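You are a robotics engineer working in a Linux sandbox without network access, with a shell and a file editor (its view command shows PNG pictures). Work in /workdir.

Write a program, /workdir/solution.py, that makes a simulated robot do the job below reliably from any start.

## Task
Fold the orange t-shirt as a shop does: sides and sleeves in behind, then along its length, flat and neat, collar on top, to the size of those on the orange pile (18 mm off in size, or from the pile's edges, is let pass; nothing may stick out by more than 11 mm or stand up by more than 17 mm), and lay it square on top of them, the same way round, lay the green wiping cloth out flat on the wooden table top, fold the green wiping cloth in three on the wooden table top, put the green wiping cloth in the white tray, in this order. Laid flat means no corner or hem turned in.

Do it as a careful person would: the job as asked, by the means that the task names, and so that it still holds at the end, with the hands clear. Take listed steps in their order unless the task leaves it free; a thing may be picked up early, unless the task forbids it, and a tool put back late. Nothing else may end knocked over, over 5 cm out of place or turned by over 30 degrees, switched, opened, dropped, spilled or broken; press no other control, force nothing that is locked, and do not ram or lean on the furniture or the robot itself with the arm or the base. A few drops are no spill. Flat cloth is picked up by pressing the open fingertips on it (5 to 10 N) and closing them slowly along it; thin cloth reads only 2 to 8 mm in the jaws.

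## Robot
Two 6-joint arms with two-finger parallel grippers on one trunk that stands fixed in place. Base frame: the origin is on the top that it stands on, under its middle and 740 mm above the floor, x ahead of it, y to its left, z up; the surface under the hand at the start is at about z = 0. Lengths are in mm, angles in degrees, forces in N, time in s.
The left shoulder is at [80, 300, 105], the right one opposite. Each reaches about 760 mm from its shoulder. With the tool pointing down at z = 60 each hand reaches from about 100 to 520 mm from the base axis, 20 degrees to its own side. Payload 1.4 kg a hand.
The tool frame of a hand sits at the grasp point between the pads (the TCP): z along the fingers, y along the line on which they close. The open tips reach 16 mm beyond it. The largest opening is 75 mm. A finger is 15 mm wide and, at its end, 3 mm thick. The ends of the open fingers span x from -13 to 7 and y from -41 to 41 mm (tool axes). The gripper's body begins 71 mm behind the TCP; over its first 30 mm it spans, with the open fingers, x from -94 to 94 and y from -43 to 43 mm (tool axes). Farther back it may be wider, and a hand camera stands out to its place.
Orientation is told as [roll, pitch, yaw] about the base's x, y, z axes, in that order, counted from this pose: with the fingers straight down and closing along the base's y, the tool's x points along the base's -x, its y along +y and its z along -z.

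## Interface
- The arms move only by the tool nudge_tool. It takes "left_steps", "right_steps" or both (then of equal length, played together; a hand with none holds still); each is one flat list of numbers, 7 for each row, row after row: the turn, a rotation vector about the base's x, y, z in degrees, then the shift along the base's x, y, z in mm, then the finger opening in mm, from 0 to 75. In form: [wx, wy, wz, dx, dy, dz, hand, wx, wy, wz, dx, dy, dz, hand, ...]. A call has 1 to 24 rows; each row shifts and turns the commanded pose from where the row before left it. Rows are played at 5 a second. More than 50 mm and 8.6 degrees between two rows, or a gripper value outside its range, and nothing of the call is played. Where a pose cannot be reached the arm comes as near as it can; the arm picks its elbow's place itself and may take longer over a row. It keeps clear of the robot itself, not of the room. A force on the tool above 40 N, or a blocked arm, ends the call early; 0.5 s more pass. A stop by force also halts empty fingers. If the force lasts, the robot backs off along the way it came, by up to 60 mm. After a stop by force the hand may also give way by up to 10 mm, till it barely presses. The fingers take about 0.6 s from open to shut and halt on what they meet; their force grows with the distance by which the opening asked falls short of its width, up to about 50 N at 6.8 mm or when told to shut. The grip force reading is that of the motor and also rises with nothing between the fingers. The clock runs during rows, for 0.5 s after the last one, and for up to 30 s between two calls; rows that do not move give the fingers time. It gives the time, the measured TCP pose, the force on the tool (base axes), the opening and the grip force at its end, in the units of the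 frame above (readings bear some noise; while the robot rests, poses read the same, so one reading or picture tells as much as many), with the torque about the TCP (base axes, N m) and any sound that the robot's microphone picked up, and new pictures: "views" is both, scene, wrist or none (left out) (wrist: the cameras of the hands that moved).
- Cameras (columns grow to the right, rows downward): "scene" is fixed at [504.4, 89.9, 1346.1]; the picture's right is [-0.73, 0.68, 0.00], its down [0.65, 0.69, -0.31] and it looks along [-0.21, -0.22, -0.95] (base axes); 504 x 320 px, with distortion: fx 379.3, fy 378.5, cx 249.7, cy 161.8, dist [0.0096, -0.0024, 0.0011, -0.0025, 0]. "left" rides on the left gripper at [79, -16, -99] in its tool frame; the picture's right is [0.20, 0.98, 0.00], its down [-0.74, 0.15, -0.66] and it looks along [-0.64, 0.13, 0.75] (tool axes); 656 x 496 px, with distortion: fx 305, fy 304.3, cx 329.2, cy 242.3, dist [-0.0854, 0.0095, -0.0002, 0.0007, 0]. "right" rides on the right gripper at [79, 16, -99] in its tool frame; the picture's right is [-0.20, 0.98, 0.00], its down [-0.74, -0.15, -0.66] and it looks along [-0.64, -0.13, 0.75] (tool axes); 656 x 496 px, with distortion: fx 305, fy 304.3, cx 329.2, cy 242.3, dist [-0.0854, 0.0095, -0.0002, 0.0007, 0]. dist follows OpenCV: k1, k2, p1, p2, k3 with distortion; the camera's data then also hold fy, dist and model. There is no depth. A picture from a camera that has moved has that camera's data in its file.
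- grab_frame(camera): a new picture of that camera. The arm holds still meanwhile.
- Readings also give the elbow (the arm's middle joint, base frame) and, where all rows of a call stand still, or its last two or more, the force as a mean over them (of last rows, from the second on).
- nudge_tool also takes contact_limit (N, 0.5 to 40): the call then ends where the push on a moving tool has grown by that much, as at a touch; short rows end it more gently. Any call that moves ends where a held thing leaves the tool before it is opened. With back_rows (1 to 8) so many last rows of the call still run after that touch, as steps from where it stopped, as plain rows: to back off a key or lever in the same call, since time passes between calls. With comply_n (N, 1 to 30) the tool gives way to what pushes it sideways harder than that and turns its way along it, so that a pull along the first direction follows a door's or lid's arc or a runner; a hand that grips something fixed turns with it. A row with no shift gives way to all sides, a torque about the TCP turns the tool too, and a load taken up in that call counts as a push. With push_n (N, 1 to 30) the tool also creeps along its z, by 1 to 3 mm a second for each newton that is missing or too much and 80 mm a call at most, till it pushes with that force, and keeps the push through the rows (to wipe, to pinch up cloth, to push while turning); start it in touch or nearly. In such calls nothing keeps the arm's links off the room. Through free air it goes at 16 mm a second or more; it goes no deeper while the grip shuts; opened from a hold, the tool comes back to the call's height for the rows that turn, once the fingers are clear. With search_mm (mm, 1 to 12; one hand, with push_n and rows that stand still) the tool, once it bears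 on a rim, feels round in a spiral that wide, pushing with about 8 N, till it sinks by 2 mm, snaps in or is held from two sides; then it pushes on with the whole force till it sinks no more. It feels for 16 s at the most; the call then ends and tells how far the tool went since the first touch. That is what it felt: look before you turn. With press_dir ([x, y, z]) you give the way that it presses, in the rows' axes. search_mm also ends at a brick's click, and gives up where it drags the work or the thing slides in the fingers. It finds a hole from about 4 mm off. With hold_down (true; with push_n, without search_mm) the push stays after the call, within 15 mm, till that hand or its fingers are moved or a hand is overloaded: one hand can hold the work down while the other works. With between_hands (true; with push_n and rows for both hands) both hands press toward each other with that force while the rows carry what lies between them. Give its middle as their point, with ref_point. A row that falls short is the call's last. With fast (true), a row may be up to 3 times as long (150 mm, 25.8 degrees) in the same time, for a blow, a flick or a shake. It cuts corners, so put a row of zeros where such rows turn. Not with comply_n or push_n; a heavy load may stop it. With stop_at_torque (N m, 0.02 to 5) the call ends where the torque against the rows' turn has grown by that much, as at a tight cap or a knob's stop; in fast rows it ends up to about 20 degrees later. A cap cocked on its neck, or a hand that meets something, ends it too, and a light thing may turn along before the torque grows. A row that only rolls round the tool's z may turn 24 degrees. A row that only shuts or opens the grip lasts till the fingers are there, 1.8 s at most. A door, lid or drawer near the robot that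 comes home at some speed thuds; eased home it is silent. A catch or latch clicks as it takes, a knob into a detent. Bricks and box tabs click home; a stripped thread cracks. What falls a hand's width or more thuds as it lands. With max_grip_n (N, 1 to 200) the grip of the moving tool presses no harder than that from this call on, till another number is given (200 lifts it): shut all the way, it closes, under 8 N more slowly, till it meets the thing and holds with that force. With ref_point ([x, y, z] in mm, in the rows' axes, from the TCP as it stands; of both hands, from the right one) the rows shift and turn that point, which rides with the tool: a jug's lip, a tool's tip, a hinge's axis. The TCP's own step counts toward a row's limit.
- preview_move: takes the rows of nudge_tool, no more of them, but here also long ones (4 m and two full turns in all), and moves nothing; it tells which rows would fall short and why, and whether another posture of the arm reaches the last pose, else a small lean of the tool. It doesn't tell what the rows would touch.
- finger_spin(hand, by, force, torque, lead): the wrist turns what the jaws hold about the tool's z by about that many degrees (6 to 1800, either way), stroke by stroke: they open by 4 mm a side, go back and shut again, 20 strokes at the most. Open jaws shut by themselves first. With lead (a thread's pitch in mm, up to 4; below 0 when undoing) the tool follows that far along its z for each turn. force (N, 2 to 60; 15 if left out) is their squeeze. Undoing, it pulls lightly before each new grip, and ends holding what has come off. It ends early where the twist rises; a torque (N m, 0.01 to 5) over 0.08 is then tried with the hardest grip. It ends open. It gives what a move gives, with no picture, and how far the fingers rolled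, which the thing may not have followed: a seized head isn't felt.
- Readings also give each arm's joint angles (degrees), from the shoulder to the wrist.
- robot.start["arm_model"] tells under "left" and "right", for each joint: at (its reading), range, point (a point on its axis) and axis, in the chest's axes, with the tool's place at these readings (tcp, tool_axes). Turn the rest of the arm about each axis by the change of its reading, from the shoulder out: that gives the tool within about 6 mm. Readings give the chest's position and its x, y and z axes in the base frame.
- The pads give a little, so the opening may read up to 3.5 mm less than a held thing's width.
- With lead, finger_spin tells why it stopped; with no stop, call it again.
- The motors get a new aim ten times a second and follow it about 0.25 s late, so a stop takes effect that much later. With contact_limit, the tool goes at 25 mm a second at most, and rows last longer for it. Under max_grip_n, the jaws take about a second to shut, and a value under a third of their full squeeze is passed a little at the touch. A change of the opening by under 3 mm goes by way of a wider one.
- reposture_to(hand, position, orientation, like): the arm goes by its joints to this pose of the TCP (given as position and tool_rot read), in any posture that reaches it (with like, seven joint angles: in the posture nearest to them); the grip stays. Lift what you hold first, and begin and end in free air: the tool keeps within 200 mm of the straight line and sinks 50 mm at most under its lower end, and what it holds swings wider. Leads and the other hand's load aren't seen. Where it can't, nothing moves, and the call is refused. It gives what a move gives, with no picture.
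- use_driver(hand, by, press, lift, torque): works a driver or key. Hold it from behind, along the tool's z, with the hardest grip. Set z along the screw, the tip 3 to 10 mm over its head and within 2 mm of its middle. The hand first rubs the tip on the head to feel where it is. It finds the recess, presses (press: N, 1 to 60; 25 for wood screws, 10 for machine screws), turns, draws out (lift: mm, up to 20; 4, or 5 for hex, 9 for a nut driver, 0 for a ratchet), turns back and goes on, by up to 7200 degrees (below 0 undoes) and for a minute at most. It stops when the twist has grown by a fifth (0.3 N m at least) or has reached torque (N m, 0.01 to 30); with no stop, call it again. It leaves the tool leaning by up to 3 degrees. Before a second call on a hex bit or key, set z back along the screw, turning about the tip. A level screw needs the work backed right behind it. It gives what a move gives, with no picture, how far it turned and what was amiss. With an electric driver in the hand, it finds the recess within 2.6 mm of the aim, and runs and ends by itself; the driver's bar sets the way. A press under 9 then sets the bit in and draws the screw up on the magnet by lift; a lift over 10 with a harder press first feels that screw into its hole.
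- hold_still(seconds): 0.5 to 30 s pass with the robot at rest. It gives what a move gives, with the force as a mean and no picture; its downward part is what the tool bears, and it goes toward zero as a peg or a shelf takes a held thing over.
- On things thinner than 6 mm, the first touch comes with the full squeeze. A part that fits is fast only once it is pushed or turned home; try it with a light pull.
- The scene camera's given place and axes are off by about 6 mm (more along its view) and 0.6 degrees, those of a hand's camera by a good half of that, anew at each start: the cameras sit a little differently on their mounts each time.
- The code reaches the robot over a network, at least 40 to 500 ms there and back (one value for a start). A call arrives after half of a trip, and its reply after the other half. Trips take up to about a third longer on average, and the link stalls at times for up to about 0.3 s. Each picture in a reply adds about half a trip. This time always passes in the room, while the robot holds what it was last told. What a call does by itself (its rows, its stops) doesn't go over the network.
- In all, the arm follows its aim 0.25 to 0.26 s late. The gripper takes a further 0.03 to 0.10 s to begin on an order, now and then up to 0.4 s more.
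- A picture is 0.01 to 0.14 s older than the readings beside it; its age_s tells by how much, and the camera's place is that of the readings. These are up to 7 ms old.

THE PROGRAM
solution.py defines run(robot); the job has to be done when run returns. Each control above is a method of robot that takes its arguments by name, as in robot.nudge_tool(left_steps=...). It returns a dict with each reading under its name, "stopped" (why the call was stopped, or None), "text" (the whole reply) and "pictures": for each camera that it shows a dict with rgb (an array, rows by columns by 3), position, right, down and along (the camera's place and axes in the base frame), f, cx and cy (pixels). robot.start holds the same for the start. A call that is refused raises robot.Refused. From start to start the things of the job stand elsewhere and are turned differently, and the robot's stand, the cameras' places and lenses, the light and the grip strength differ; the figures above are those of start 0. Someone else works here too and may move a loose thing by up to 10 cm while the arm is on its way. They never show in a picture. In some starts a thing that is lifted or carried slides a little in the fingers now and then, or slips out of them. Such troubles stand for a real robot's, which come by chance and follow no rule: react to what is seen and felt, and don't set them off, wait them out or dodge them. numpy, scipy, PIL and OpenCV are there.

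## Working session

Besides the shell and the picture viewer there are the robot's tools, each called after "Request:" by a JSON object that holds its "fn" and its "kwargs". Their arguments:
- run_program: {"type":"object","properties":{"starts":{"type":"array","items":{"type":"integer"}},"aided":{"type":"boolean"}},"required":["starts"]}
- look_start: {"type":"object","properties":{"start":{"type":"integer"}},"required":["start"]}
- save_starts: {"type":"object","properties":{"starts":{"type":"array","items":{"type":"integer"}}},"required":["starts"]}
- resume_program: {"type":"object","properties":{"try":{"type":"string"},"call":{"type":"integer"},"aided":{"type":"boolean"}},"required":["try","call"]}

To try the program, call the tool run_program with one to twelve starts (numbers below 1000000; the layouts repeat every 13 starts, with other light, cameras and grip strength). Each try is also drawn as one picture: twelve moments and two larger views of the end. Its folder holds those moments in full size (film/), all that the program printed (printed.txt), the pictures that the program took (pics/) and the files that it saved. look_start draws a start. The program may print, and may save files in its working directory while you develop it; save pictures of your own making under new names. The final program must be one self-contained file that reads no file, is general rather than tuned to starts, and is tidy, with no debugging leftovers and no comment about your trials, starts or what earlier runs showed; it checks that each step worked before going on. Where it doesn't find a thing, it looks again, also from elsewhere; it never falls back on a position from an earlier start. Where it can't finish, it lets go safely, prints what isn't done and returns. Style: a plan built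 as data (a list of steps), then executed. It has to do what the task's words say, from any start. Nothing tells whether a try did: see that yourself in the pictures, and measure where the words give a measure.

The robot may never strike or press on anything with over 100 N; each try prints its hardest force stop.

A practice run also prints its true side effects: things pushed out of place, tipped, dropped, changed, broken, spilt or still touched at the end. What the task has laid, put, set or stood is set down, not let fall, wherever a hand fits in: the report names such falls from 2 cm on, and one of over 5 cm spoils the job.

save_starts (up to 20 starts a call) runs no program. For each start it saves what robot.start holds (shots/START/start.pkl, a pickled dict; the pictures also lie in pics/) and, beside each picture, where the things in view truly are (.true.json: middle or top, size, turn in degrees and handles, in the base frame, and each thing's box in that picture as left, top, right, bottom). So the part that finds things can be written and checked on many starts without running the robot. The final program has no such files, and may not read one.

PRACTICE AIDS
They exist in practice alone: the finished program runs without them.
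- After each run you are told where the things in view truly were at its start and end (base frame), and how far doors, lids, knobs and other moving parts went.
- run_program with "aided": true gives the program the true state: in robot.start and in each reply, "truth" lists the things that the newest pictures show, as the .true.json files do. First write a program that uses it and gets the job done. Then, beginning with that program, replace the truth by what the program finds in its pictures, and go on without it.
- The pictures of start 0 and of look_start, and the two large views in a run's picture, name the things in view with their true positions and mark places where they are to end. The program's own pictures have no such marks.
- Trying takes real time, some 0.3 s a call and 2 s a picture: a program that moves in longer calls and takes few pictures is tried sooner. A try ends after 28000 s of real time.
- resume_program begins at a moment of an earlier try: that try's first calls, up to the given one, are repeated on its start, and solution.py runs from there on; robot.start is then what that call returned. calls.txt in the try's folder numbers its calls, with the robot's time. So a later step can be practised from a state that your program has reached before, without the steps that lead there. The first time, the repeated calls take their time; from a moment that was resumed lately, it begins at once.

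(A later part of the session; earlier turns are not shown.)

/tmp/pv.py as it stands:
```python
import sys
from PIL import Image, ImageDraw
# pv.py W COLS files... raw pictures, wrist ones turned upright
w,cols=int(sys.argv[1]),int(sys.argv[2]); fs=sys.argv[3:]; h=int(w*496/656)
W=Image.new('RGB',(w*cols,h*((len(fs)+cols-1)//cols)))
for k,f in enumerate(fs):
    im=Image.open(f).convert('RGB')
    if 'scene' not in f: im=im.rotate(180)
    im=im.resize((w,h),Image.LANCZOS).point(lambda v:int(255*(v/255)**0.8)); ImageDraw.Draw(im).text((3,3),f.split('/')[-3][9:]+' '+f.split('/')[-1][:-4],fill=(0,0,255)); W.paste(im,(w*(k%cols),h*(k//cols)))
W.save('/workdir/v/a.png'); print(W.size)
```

View /workdir/v/a.png

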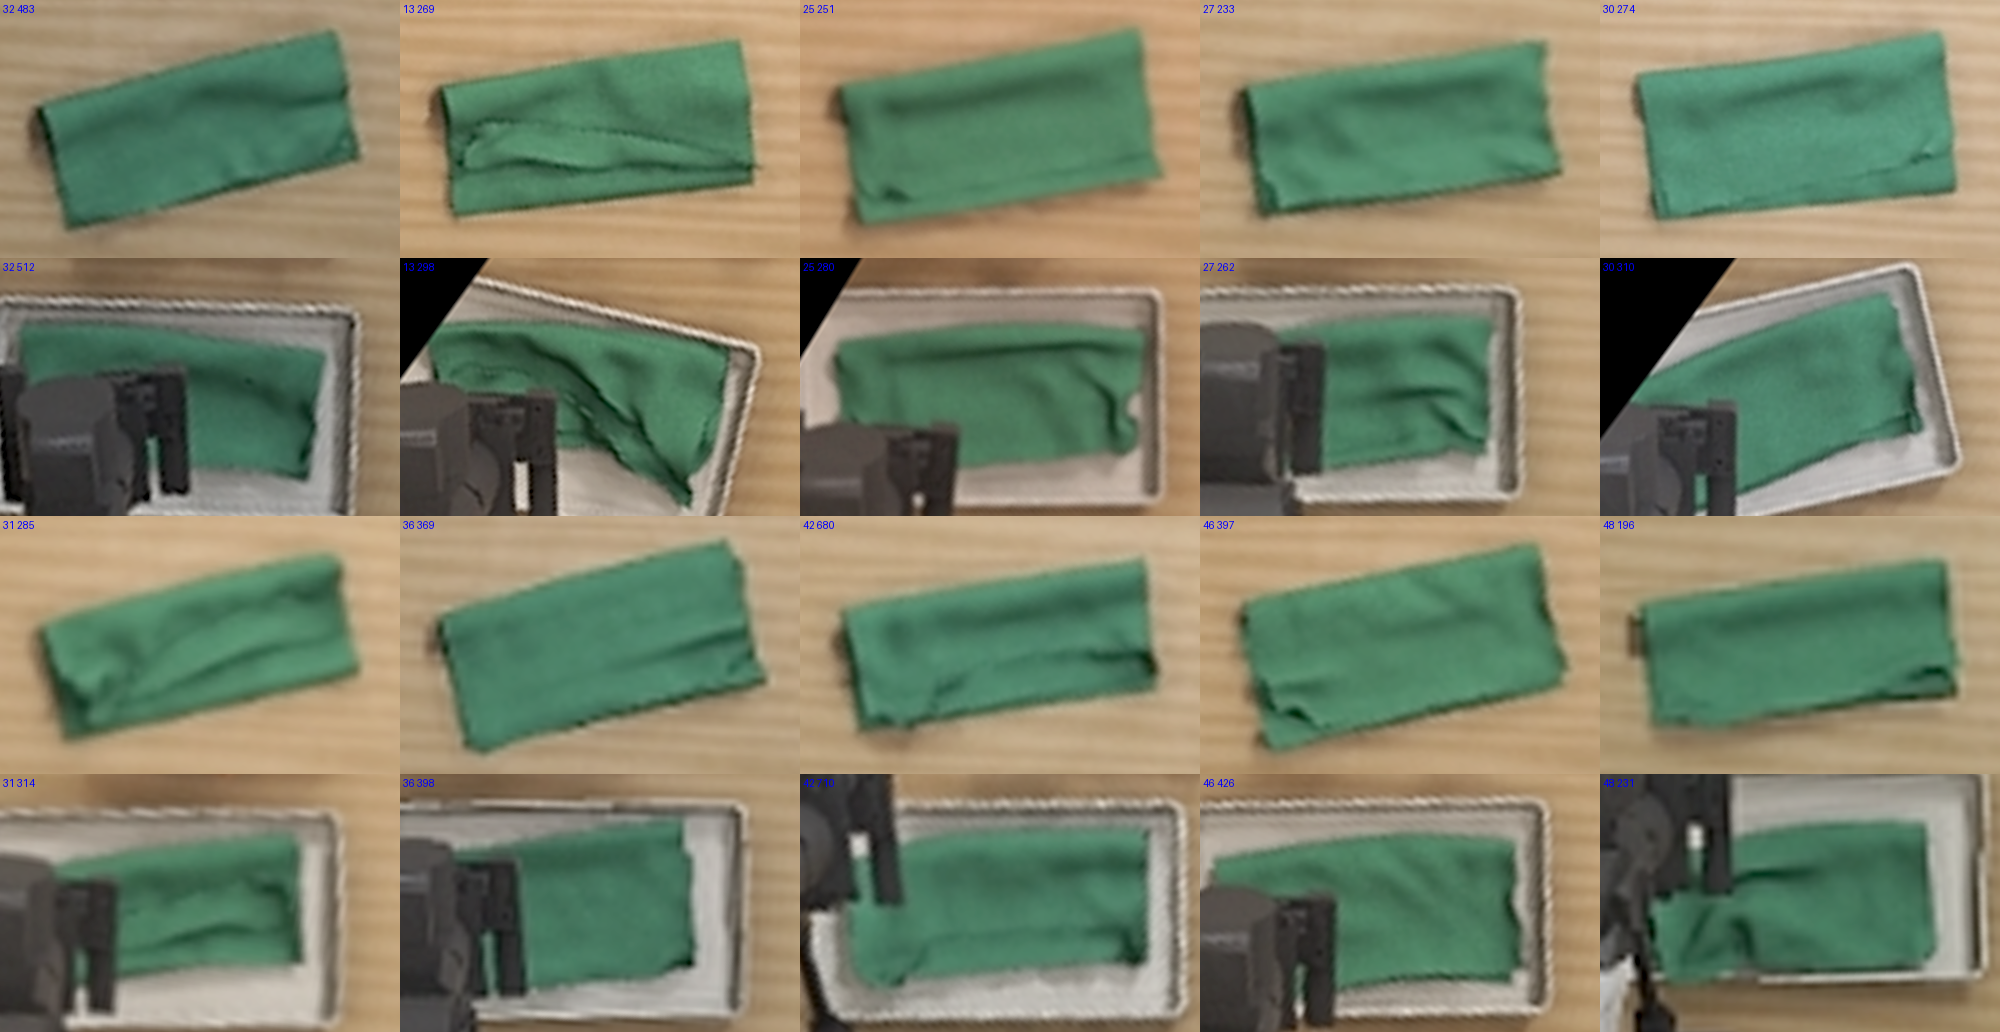

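```bash
cd /workdir; for s in 13 31 42 32 25 27 30 36 46 48; do echo == $s; sed -n '/STEP fold the green cloth.s far third/,/STEP [bp]/p' runs/031_start$s/log.txt | grep -E "edge|held|^lay|radii|carry|settled" | sed -E 's/ rot\[[^]]*\]//g; s/ F\[[^]]*\]//g; s/TipGrip \[[^]]*\] \[[^]]*\]//; s/ fit.*//; s/t=[0-9.]+//; s/array//g' | tr -s ' ' | awk '/^edge/{printf "%s ; ",$0; next} /settled|carry/{last=$0; next} /held/{n=split($0,a," w"); printf "w%s w%s ",substr(a[2],1,3),substr(a[3],1,3); next} {printf "%s ",$0} END{print ""; print last}'; done; python3 /tmp/pv.py 490 4 $(for s in 13 31 42 25; do ls runs/031_start$s/w_*_flaid.png | tail -2;  ls runs/031_start$s/w_*_ffreed.png | tail -2; done | sed 's#^#/workdir/#')
```

```text
== 13
edge left bite 32.0 head -53 tilt (27, 0) normal 37 ; edge right bite 31.0 head -83 tilt (0, 0) normal 7 ; w2.7 w2.3 lay slant 0 width 178 {'left': ([-53., -31.]), 'right': ([-83., -2.])} radii {'left': 89, 'right': 91} 
262 settled |l [ 280.2 -153. 37.1] err[-0.4 -2.2 -2.6] w2.7 |r [ 293.8 -334.8 15.5] err[1.9 1.4 5.4] w2.3 
== 31
edge left bite 32.0 head -75 tilt (24, 0) normal 15 ; edge right bite 31.0 head -81 tilt (0, 0) normal 9 ; w2.5 w1.8 lay slant 0 width 193 {'left': ([-75., 0.]), 'right': ([-81., 6.])} radii {'left': 84, 'right': 73} 
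278 settled |l [ 257.7 -154.8 29.4] err[ 1.9 -0.2 -5.3] w2.2 |r [ 331.5 -340.7 17.8] err[0.1 0.9 5. ] w1.8 
== 42
edge left bite 31.0 head -24 tilt (36, 0) normal 66 ; edge right bite 31.0 head -87 tilt (0, 0) normal 3 ; w2.7 w2.0 lay slant 0 width 197 {'left': ([-24., -65.]), 'right': ([-87., -2.])} radii {'left': 96, 'right': 92} 
673 settled |l [ 274. -154.2 19.8] err[ 4.1 -7.1 -10.1] w2.6 |r [ 286.5 -349.2 14.6] err[-5.4 2. 4.6] w2.0 
== 32
edge left bite 32.0 head -65 tilt (18, 0) normal 25 ; edge right bite 32.0 head -80 tilt (0, 0) normal 10 ; w1.9 w2.2 lay slant 0 width 213 {'left': ([-65., -9.]), 'right': ([-80., 6.])} radii {'left': 84, 'right': 79} 
476 settled |l [ 244.4 -141.2 15.7] err[ 7.3 4.7 -3. ] w1.9 |r [ 315.3 -351.3 16.6] err[-0.1 1.5 5. ] w2.2 
== 25
edge left bite 31.0 head -76 tilt (27, 0) normal 14 ; edge right bite 32.0 head -85 tilt (0, 0) normal 5 ; w3.0 w1.6 lay slant 0 width 200 {'left': ([-76., -2.]), 'right': ([-85., 6.])} radii {'left': 85, 'right': 84} 
244 settled |l [ 253.7 -144.7 20.6] err[ 1.1 -1.8 -9.9] w3.0 |r [ 298.5 -346.2 17. ] err[ 0. -0.7 2.7] w1.6 
== 27
edge left bite 32.0 head -66 tilt (21, 0) normal 24 ; edge right bite 31.0 head -82 tilt (0, 0) normal 8 ; w2.1 w1.9 lay slant 0 width 183 {'left': ([-66., -7.]), 'right': ([-82., 8.])} radii {'left': 80, 'right': 83} 
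226 settled |l [ 258.3 -156.6 27.3] err[-0.3 -2.3 -4.7] w2.1 |r [ 306.5 -338.1 16.8] err[1.9 1.2 3.5] w1.9 
== 30
edge left bite 34.0 head -62 tilt (27, 0) normal 28 ; edge right bite 32.0 head -82 tilt (0, 0) normal 8 ; w1.8 w2.7 lay slant 0 width 181 {'left': ([-62., -22.]), 'right': ([-82., -1.])} radii {'left': 97, 'right': 79} 
267 settled |l [ 265. -162.3 23.9] err[2.4 0.9 0.3] w1.5 |r [ 320.3 -346.1 17.4] err[-0.1 -3. 3.5] w2.7 
== 36
edge left bite 31.0 head -72 tilt (21, 0) normal 18 ; edge right bite 31.0 head -78 tilt (0, 0) normal 12 ; w1.8 w2.2 lay slant 0 width 203 {'left': ([-72., 2.]), 'right': ([-78., 8.])} radii {'left': 94, 'right': 89} 
362 settled |l [ 242.1 -155.8 20.3] err[-0.8 -0.2 -5.3] w1.8 |r [ 320.7 -352.2 14.9] err[ 0.4 -0.2 4.4] w2.2 
== 46
edge left bite 32.0 head -74 tilt (27, 0) normal 16 ; edge right bite 32.0 head -80 tilt (0, 0) normal 10 ; w2.0 w2.1 lay slant 0 width 204 {'left': ([-74., -6.]), 'right': ([-80., 1.])} radii {'left': 87, 'right': 89} 
390 settled |l [ 265.9 -136.3 20.8] err[ 4. -8. -1.5] w2.0 |r [ 299.4 -332.8 16.1] err[-0.4 4.2 4.8] w2.1 
== 48
edge left bite 32.0 head -44 tilt (24, 0) normal 46 ; edge right bite 32.0 head -81 tilt (0, 0) normal 9 ; w2.0 w2.6 lay slant 0 width 186 {'left': ([-44., -37.]), 'right': ([-81., 0.])} radii {'left': 90, 'right': 81} 
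189 settled |l [ 254.5 -152.3 28.8] err[ 6.3 -6.6 -1. ] w2.0 |r [ 298.8 -330.4 16.4] err[-3.8 3. 4.5] w2.6 
(1960, 1480)
```

View /workdir/v/a.png

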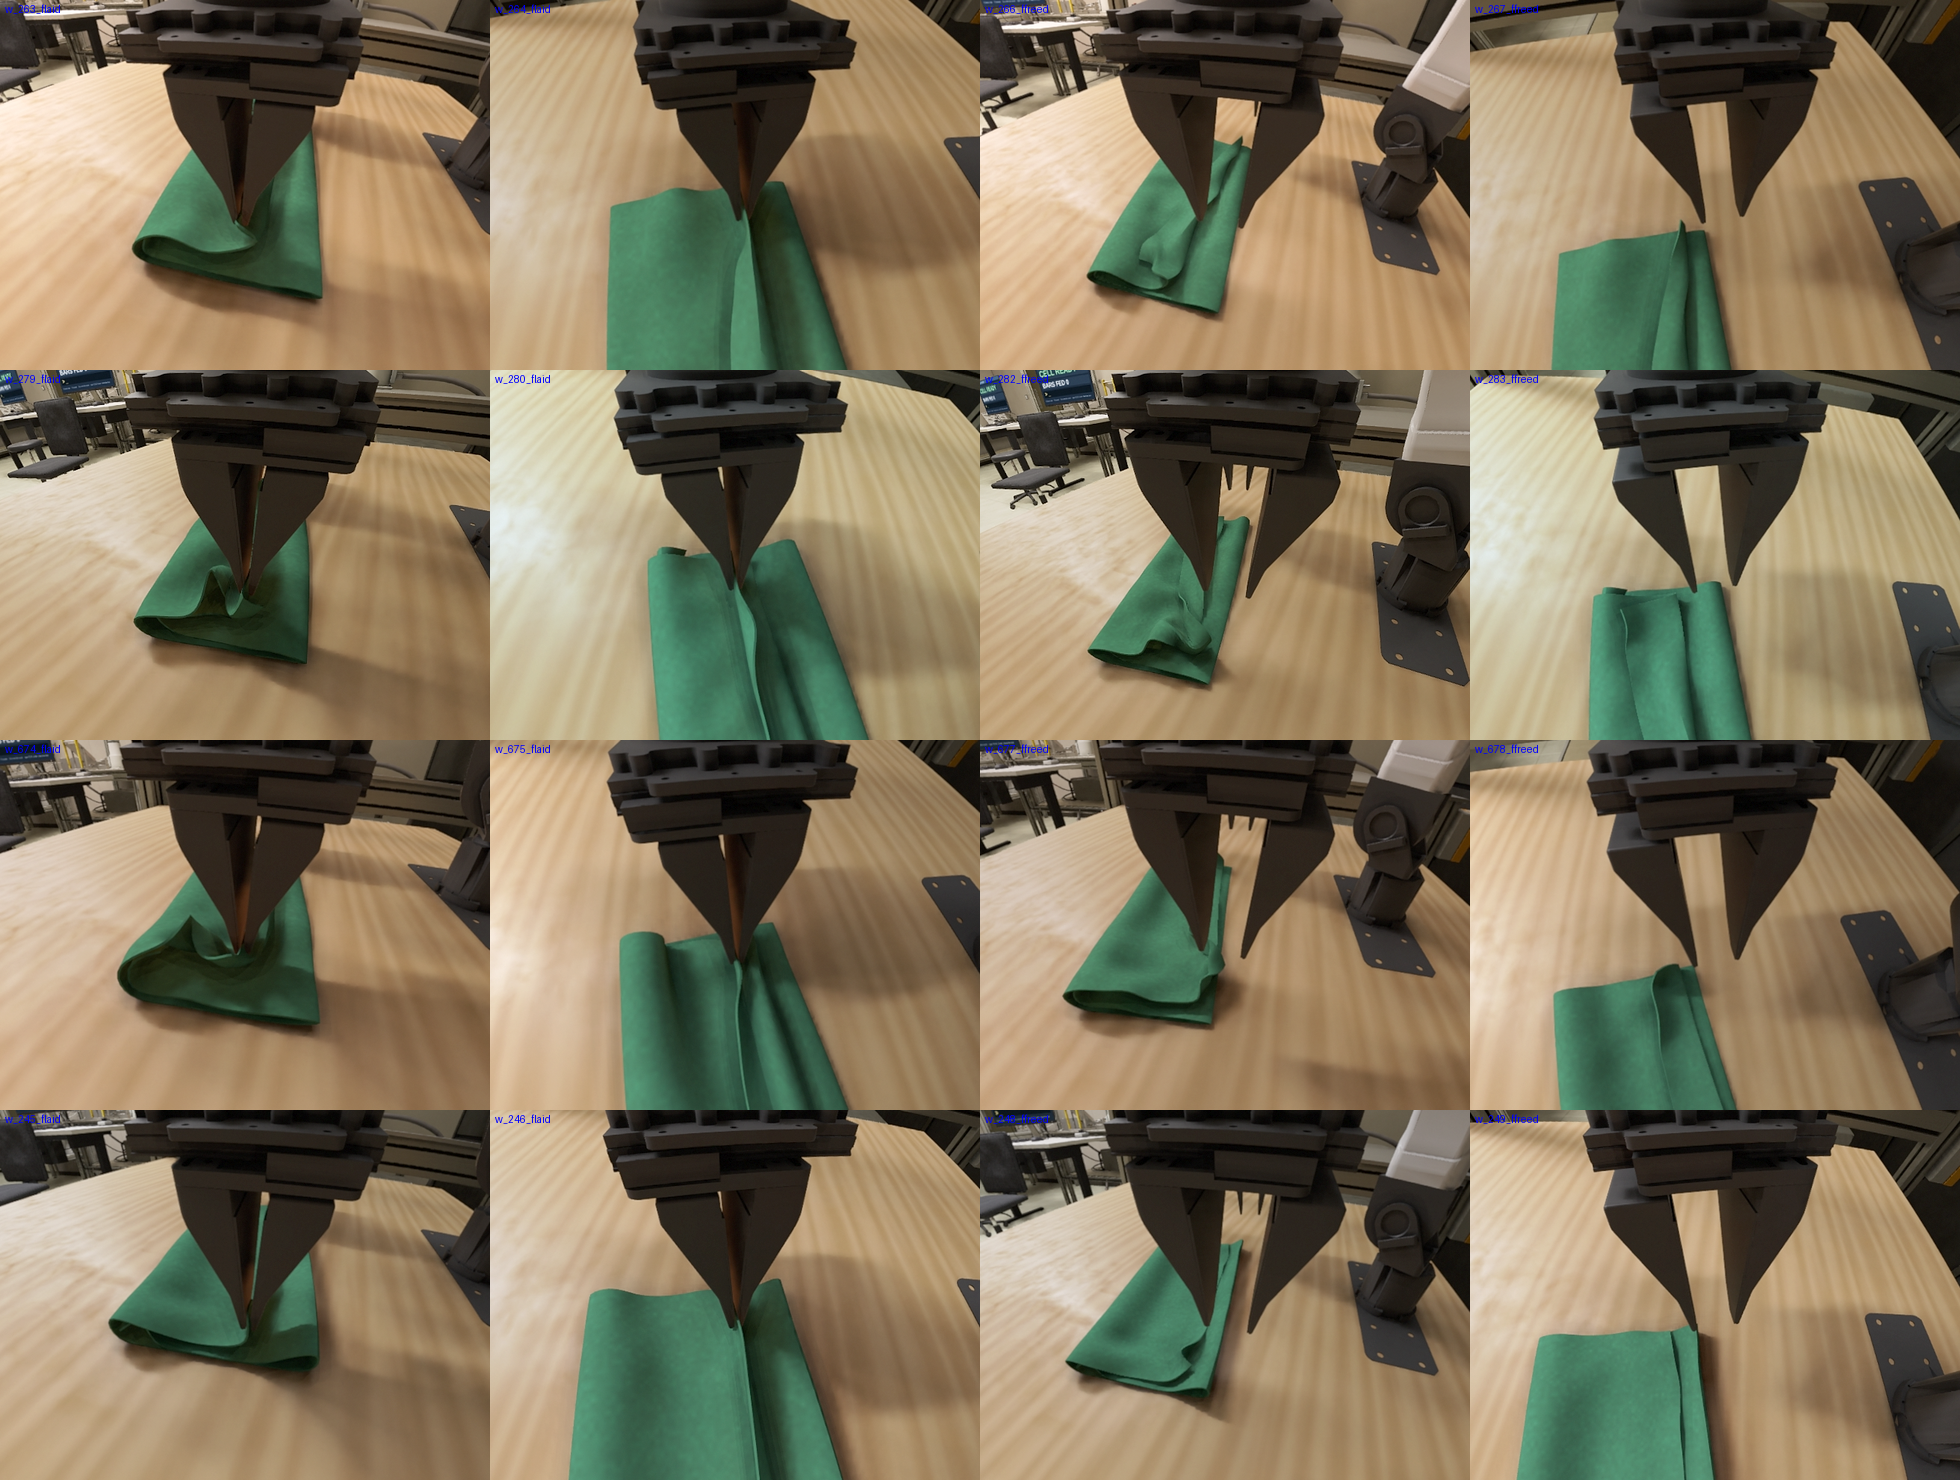

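```bash
cd /workdir; for r in 024 025 026 027 028 029 030; do echo $r $(ls -d runs/${r}_start* | wc -l); cat runs/${r}_start*/log.txt | grep "^ROUND" | cut -d' ' -f3- | sort | uniq -c | cut -c1-200 | head -14; done; for v in 022 023 024 025 026 030; do grep -ho "home=([^)]*)" old/src_$v/g_green.py; done; grep -n "^def \|^class \|    def " src/d_see.py src/b_cam.py | cut -c1-150
```

```text
024 12
      3 {'rock': (25, -18, 8)}
      2 {'side': 10, 'turn_kept': True}
      4 {'side': 10}
      3 {'side': 6, 'crest': 20}
      2 {'turn_kept': True}
      3 {}
025 1
      1 {'margin': 30.0, 'drop': 12.0, 'opening': 24.0, 'slide': 25.0, 'roll': 35.0, 'pitch': 38.0, 'speed': 260.0, 'thirds': Touch(outside=12, thickness=4.5, scoop=14, force=6, lead=2.5, least=2.0), 
026 12
     11 {'fade': 0}
     11 {'fade': 1}
027 1
      1 {'fold_drop': 8, 'fold_open': 22, 'fold_slide': 50, 'allow': 5, 'splay': 10}
028 1
      1 {'fold_drop': 20, 'fold_open': 24, 'fold_slide': 30, 'allow': 3, 'splay': 25, 'fold_margin': 36}
029 1
      1 {'fold_drop': 8, 'fold_open': 22, 'fold_slide': 50, 'allow': 5, 'splay': 10, 'fold_margin': 36}
030 1
      1 {'fold_drop': 8, 'fold_open': 10, 'fold_slide': 55, 'allow': 8, 'splay': 10, 'fold_margin': 36}
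home=(35, 45)
home=(90, 12)
home=(90, 12)
src/d_see.py:12:class Picture(Camera):
src/d_see.py:15:    def __init__(self, picture):
src/d_see.py:40:    def hide_gripper(self, pose):
src/d_see.py:48:    def mount_error(self, hand):
src/d_see.py:72:    def hide_arm(self, skeleton):
src/d_see.py:77:    def mapped(self, mask, level):
src/d_see.py:81:    def patches(self, colour, level, least_area, within=True):
src/d_see.py:88:    def edge_pixels(self, colour):
src/d_see.py:100:def disc(radius):
src/d_see.py:104:class Patch:
src/d_see.py:109:    def __init__(self, mask, colour, level, grid=TABLE):
src/d_see.py:121:    def hull(self):
src/d_see.py:126:    def bays(self):
src/d_see.py:134:    def outermost(self, heading):
src/d_see.py:138:    def distance(self, xy, eye=None, pose=None):
src/d_see.py:144:class Frame:
src/d_see.py:147:    def __init__(self, origin, heading):
src/d_see.py:151:    def local(self, xy):
src/d_see.py:154:    def place(self, u, v):
src/d_see.py:158:def fit_line(points):
src/d_see.py:168:def box_frame(patch, heading):
src/d_see.py:184:class Block:
src/d_see.py:189:    def __init__(self, colour, half_outline, foot, level):
src/d_see.py:196:    def frame(self):
src/d_see.py:199:    def distance(self, xy, eye, pose):
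src/d_see.py:207:    def search(self, inside, outside, headings):
src/d_see.py:223:class Sighting:
src/d_see.py:229:    def __init__(self, picture, colour, hand=None, shift=(0, 0), spread=0.0, sag=0.0, skew=(0, 0, 0)):
src/d_see.py:237:    def shift(self):
src/d_see.py:240:    def corrected(self, error):
src/d_see.py:245:    def cast(self, level, error=None, chosen=slice(None), inner=False):
src/d_see.py:251:    def close_up(self, patch, xy):
src/d_see.py:262:def align(thing, sightings, within=260.0, doubt=None):
src/d_see.py:282:    def gaps(values, k):
src/d_see.py:286:    def misfit(values, reach):
src/d_see.py:300:def shirt_frame(patch):
src/d_see.py:304:    def misfit(v):
src/d_see.py:318:def cuff_of(patch, frame, sign):
src/d_see.py:329:def side_of(patch, frame, u, sign):
src/b_cam.py:5:class Camera:
src/b_cam.py:8:    def __init__(self, picture):
src/b_cam.py:17:    def project(self, points):
src/b_cam.py:29:    def rays(self, pixels):
src/b_cam.py:34:    def on_level(self, pixels, z=0.0):
src/b_cam.py:39:class Grid:
src/b_cam.py:42:    def __init__(self, x_range, y_range, cell):
src/b_cam.py:46:    def to_base(self, cols_rows):
src/b_cam.py:50:    def to_cells(self, xy):
src/b_cam.py:54:    def points(self):
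src/b_cam.py:57:    def draw(self, camera, image, z=0.0, interpolation=cv2.INTER_LINEAR):
```

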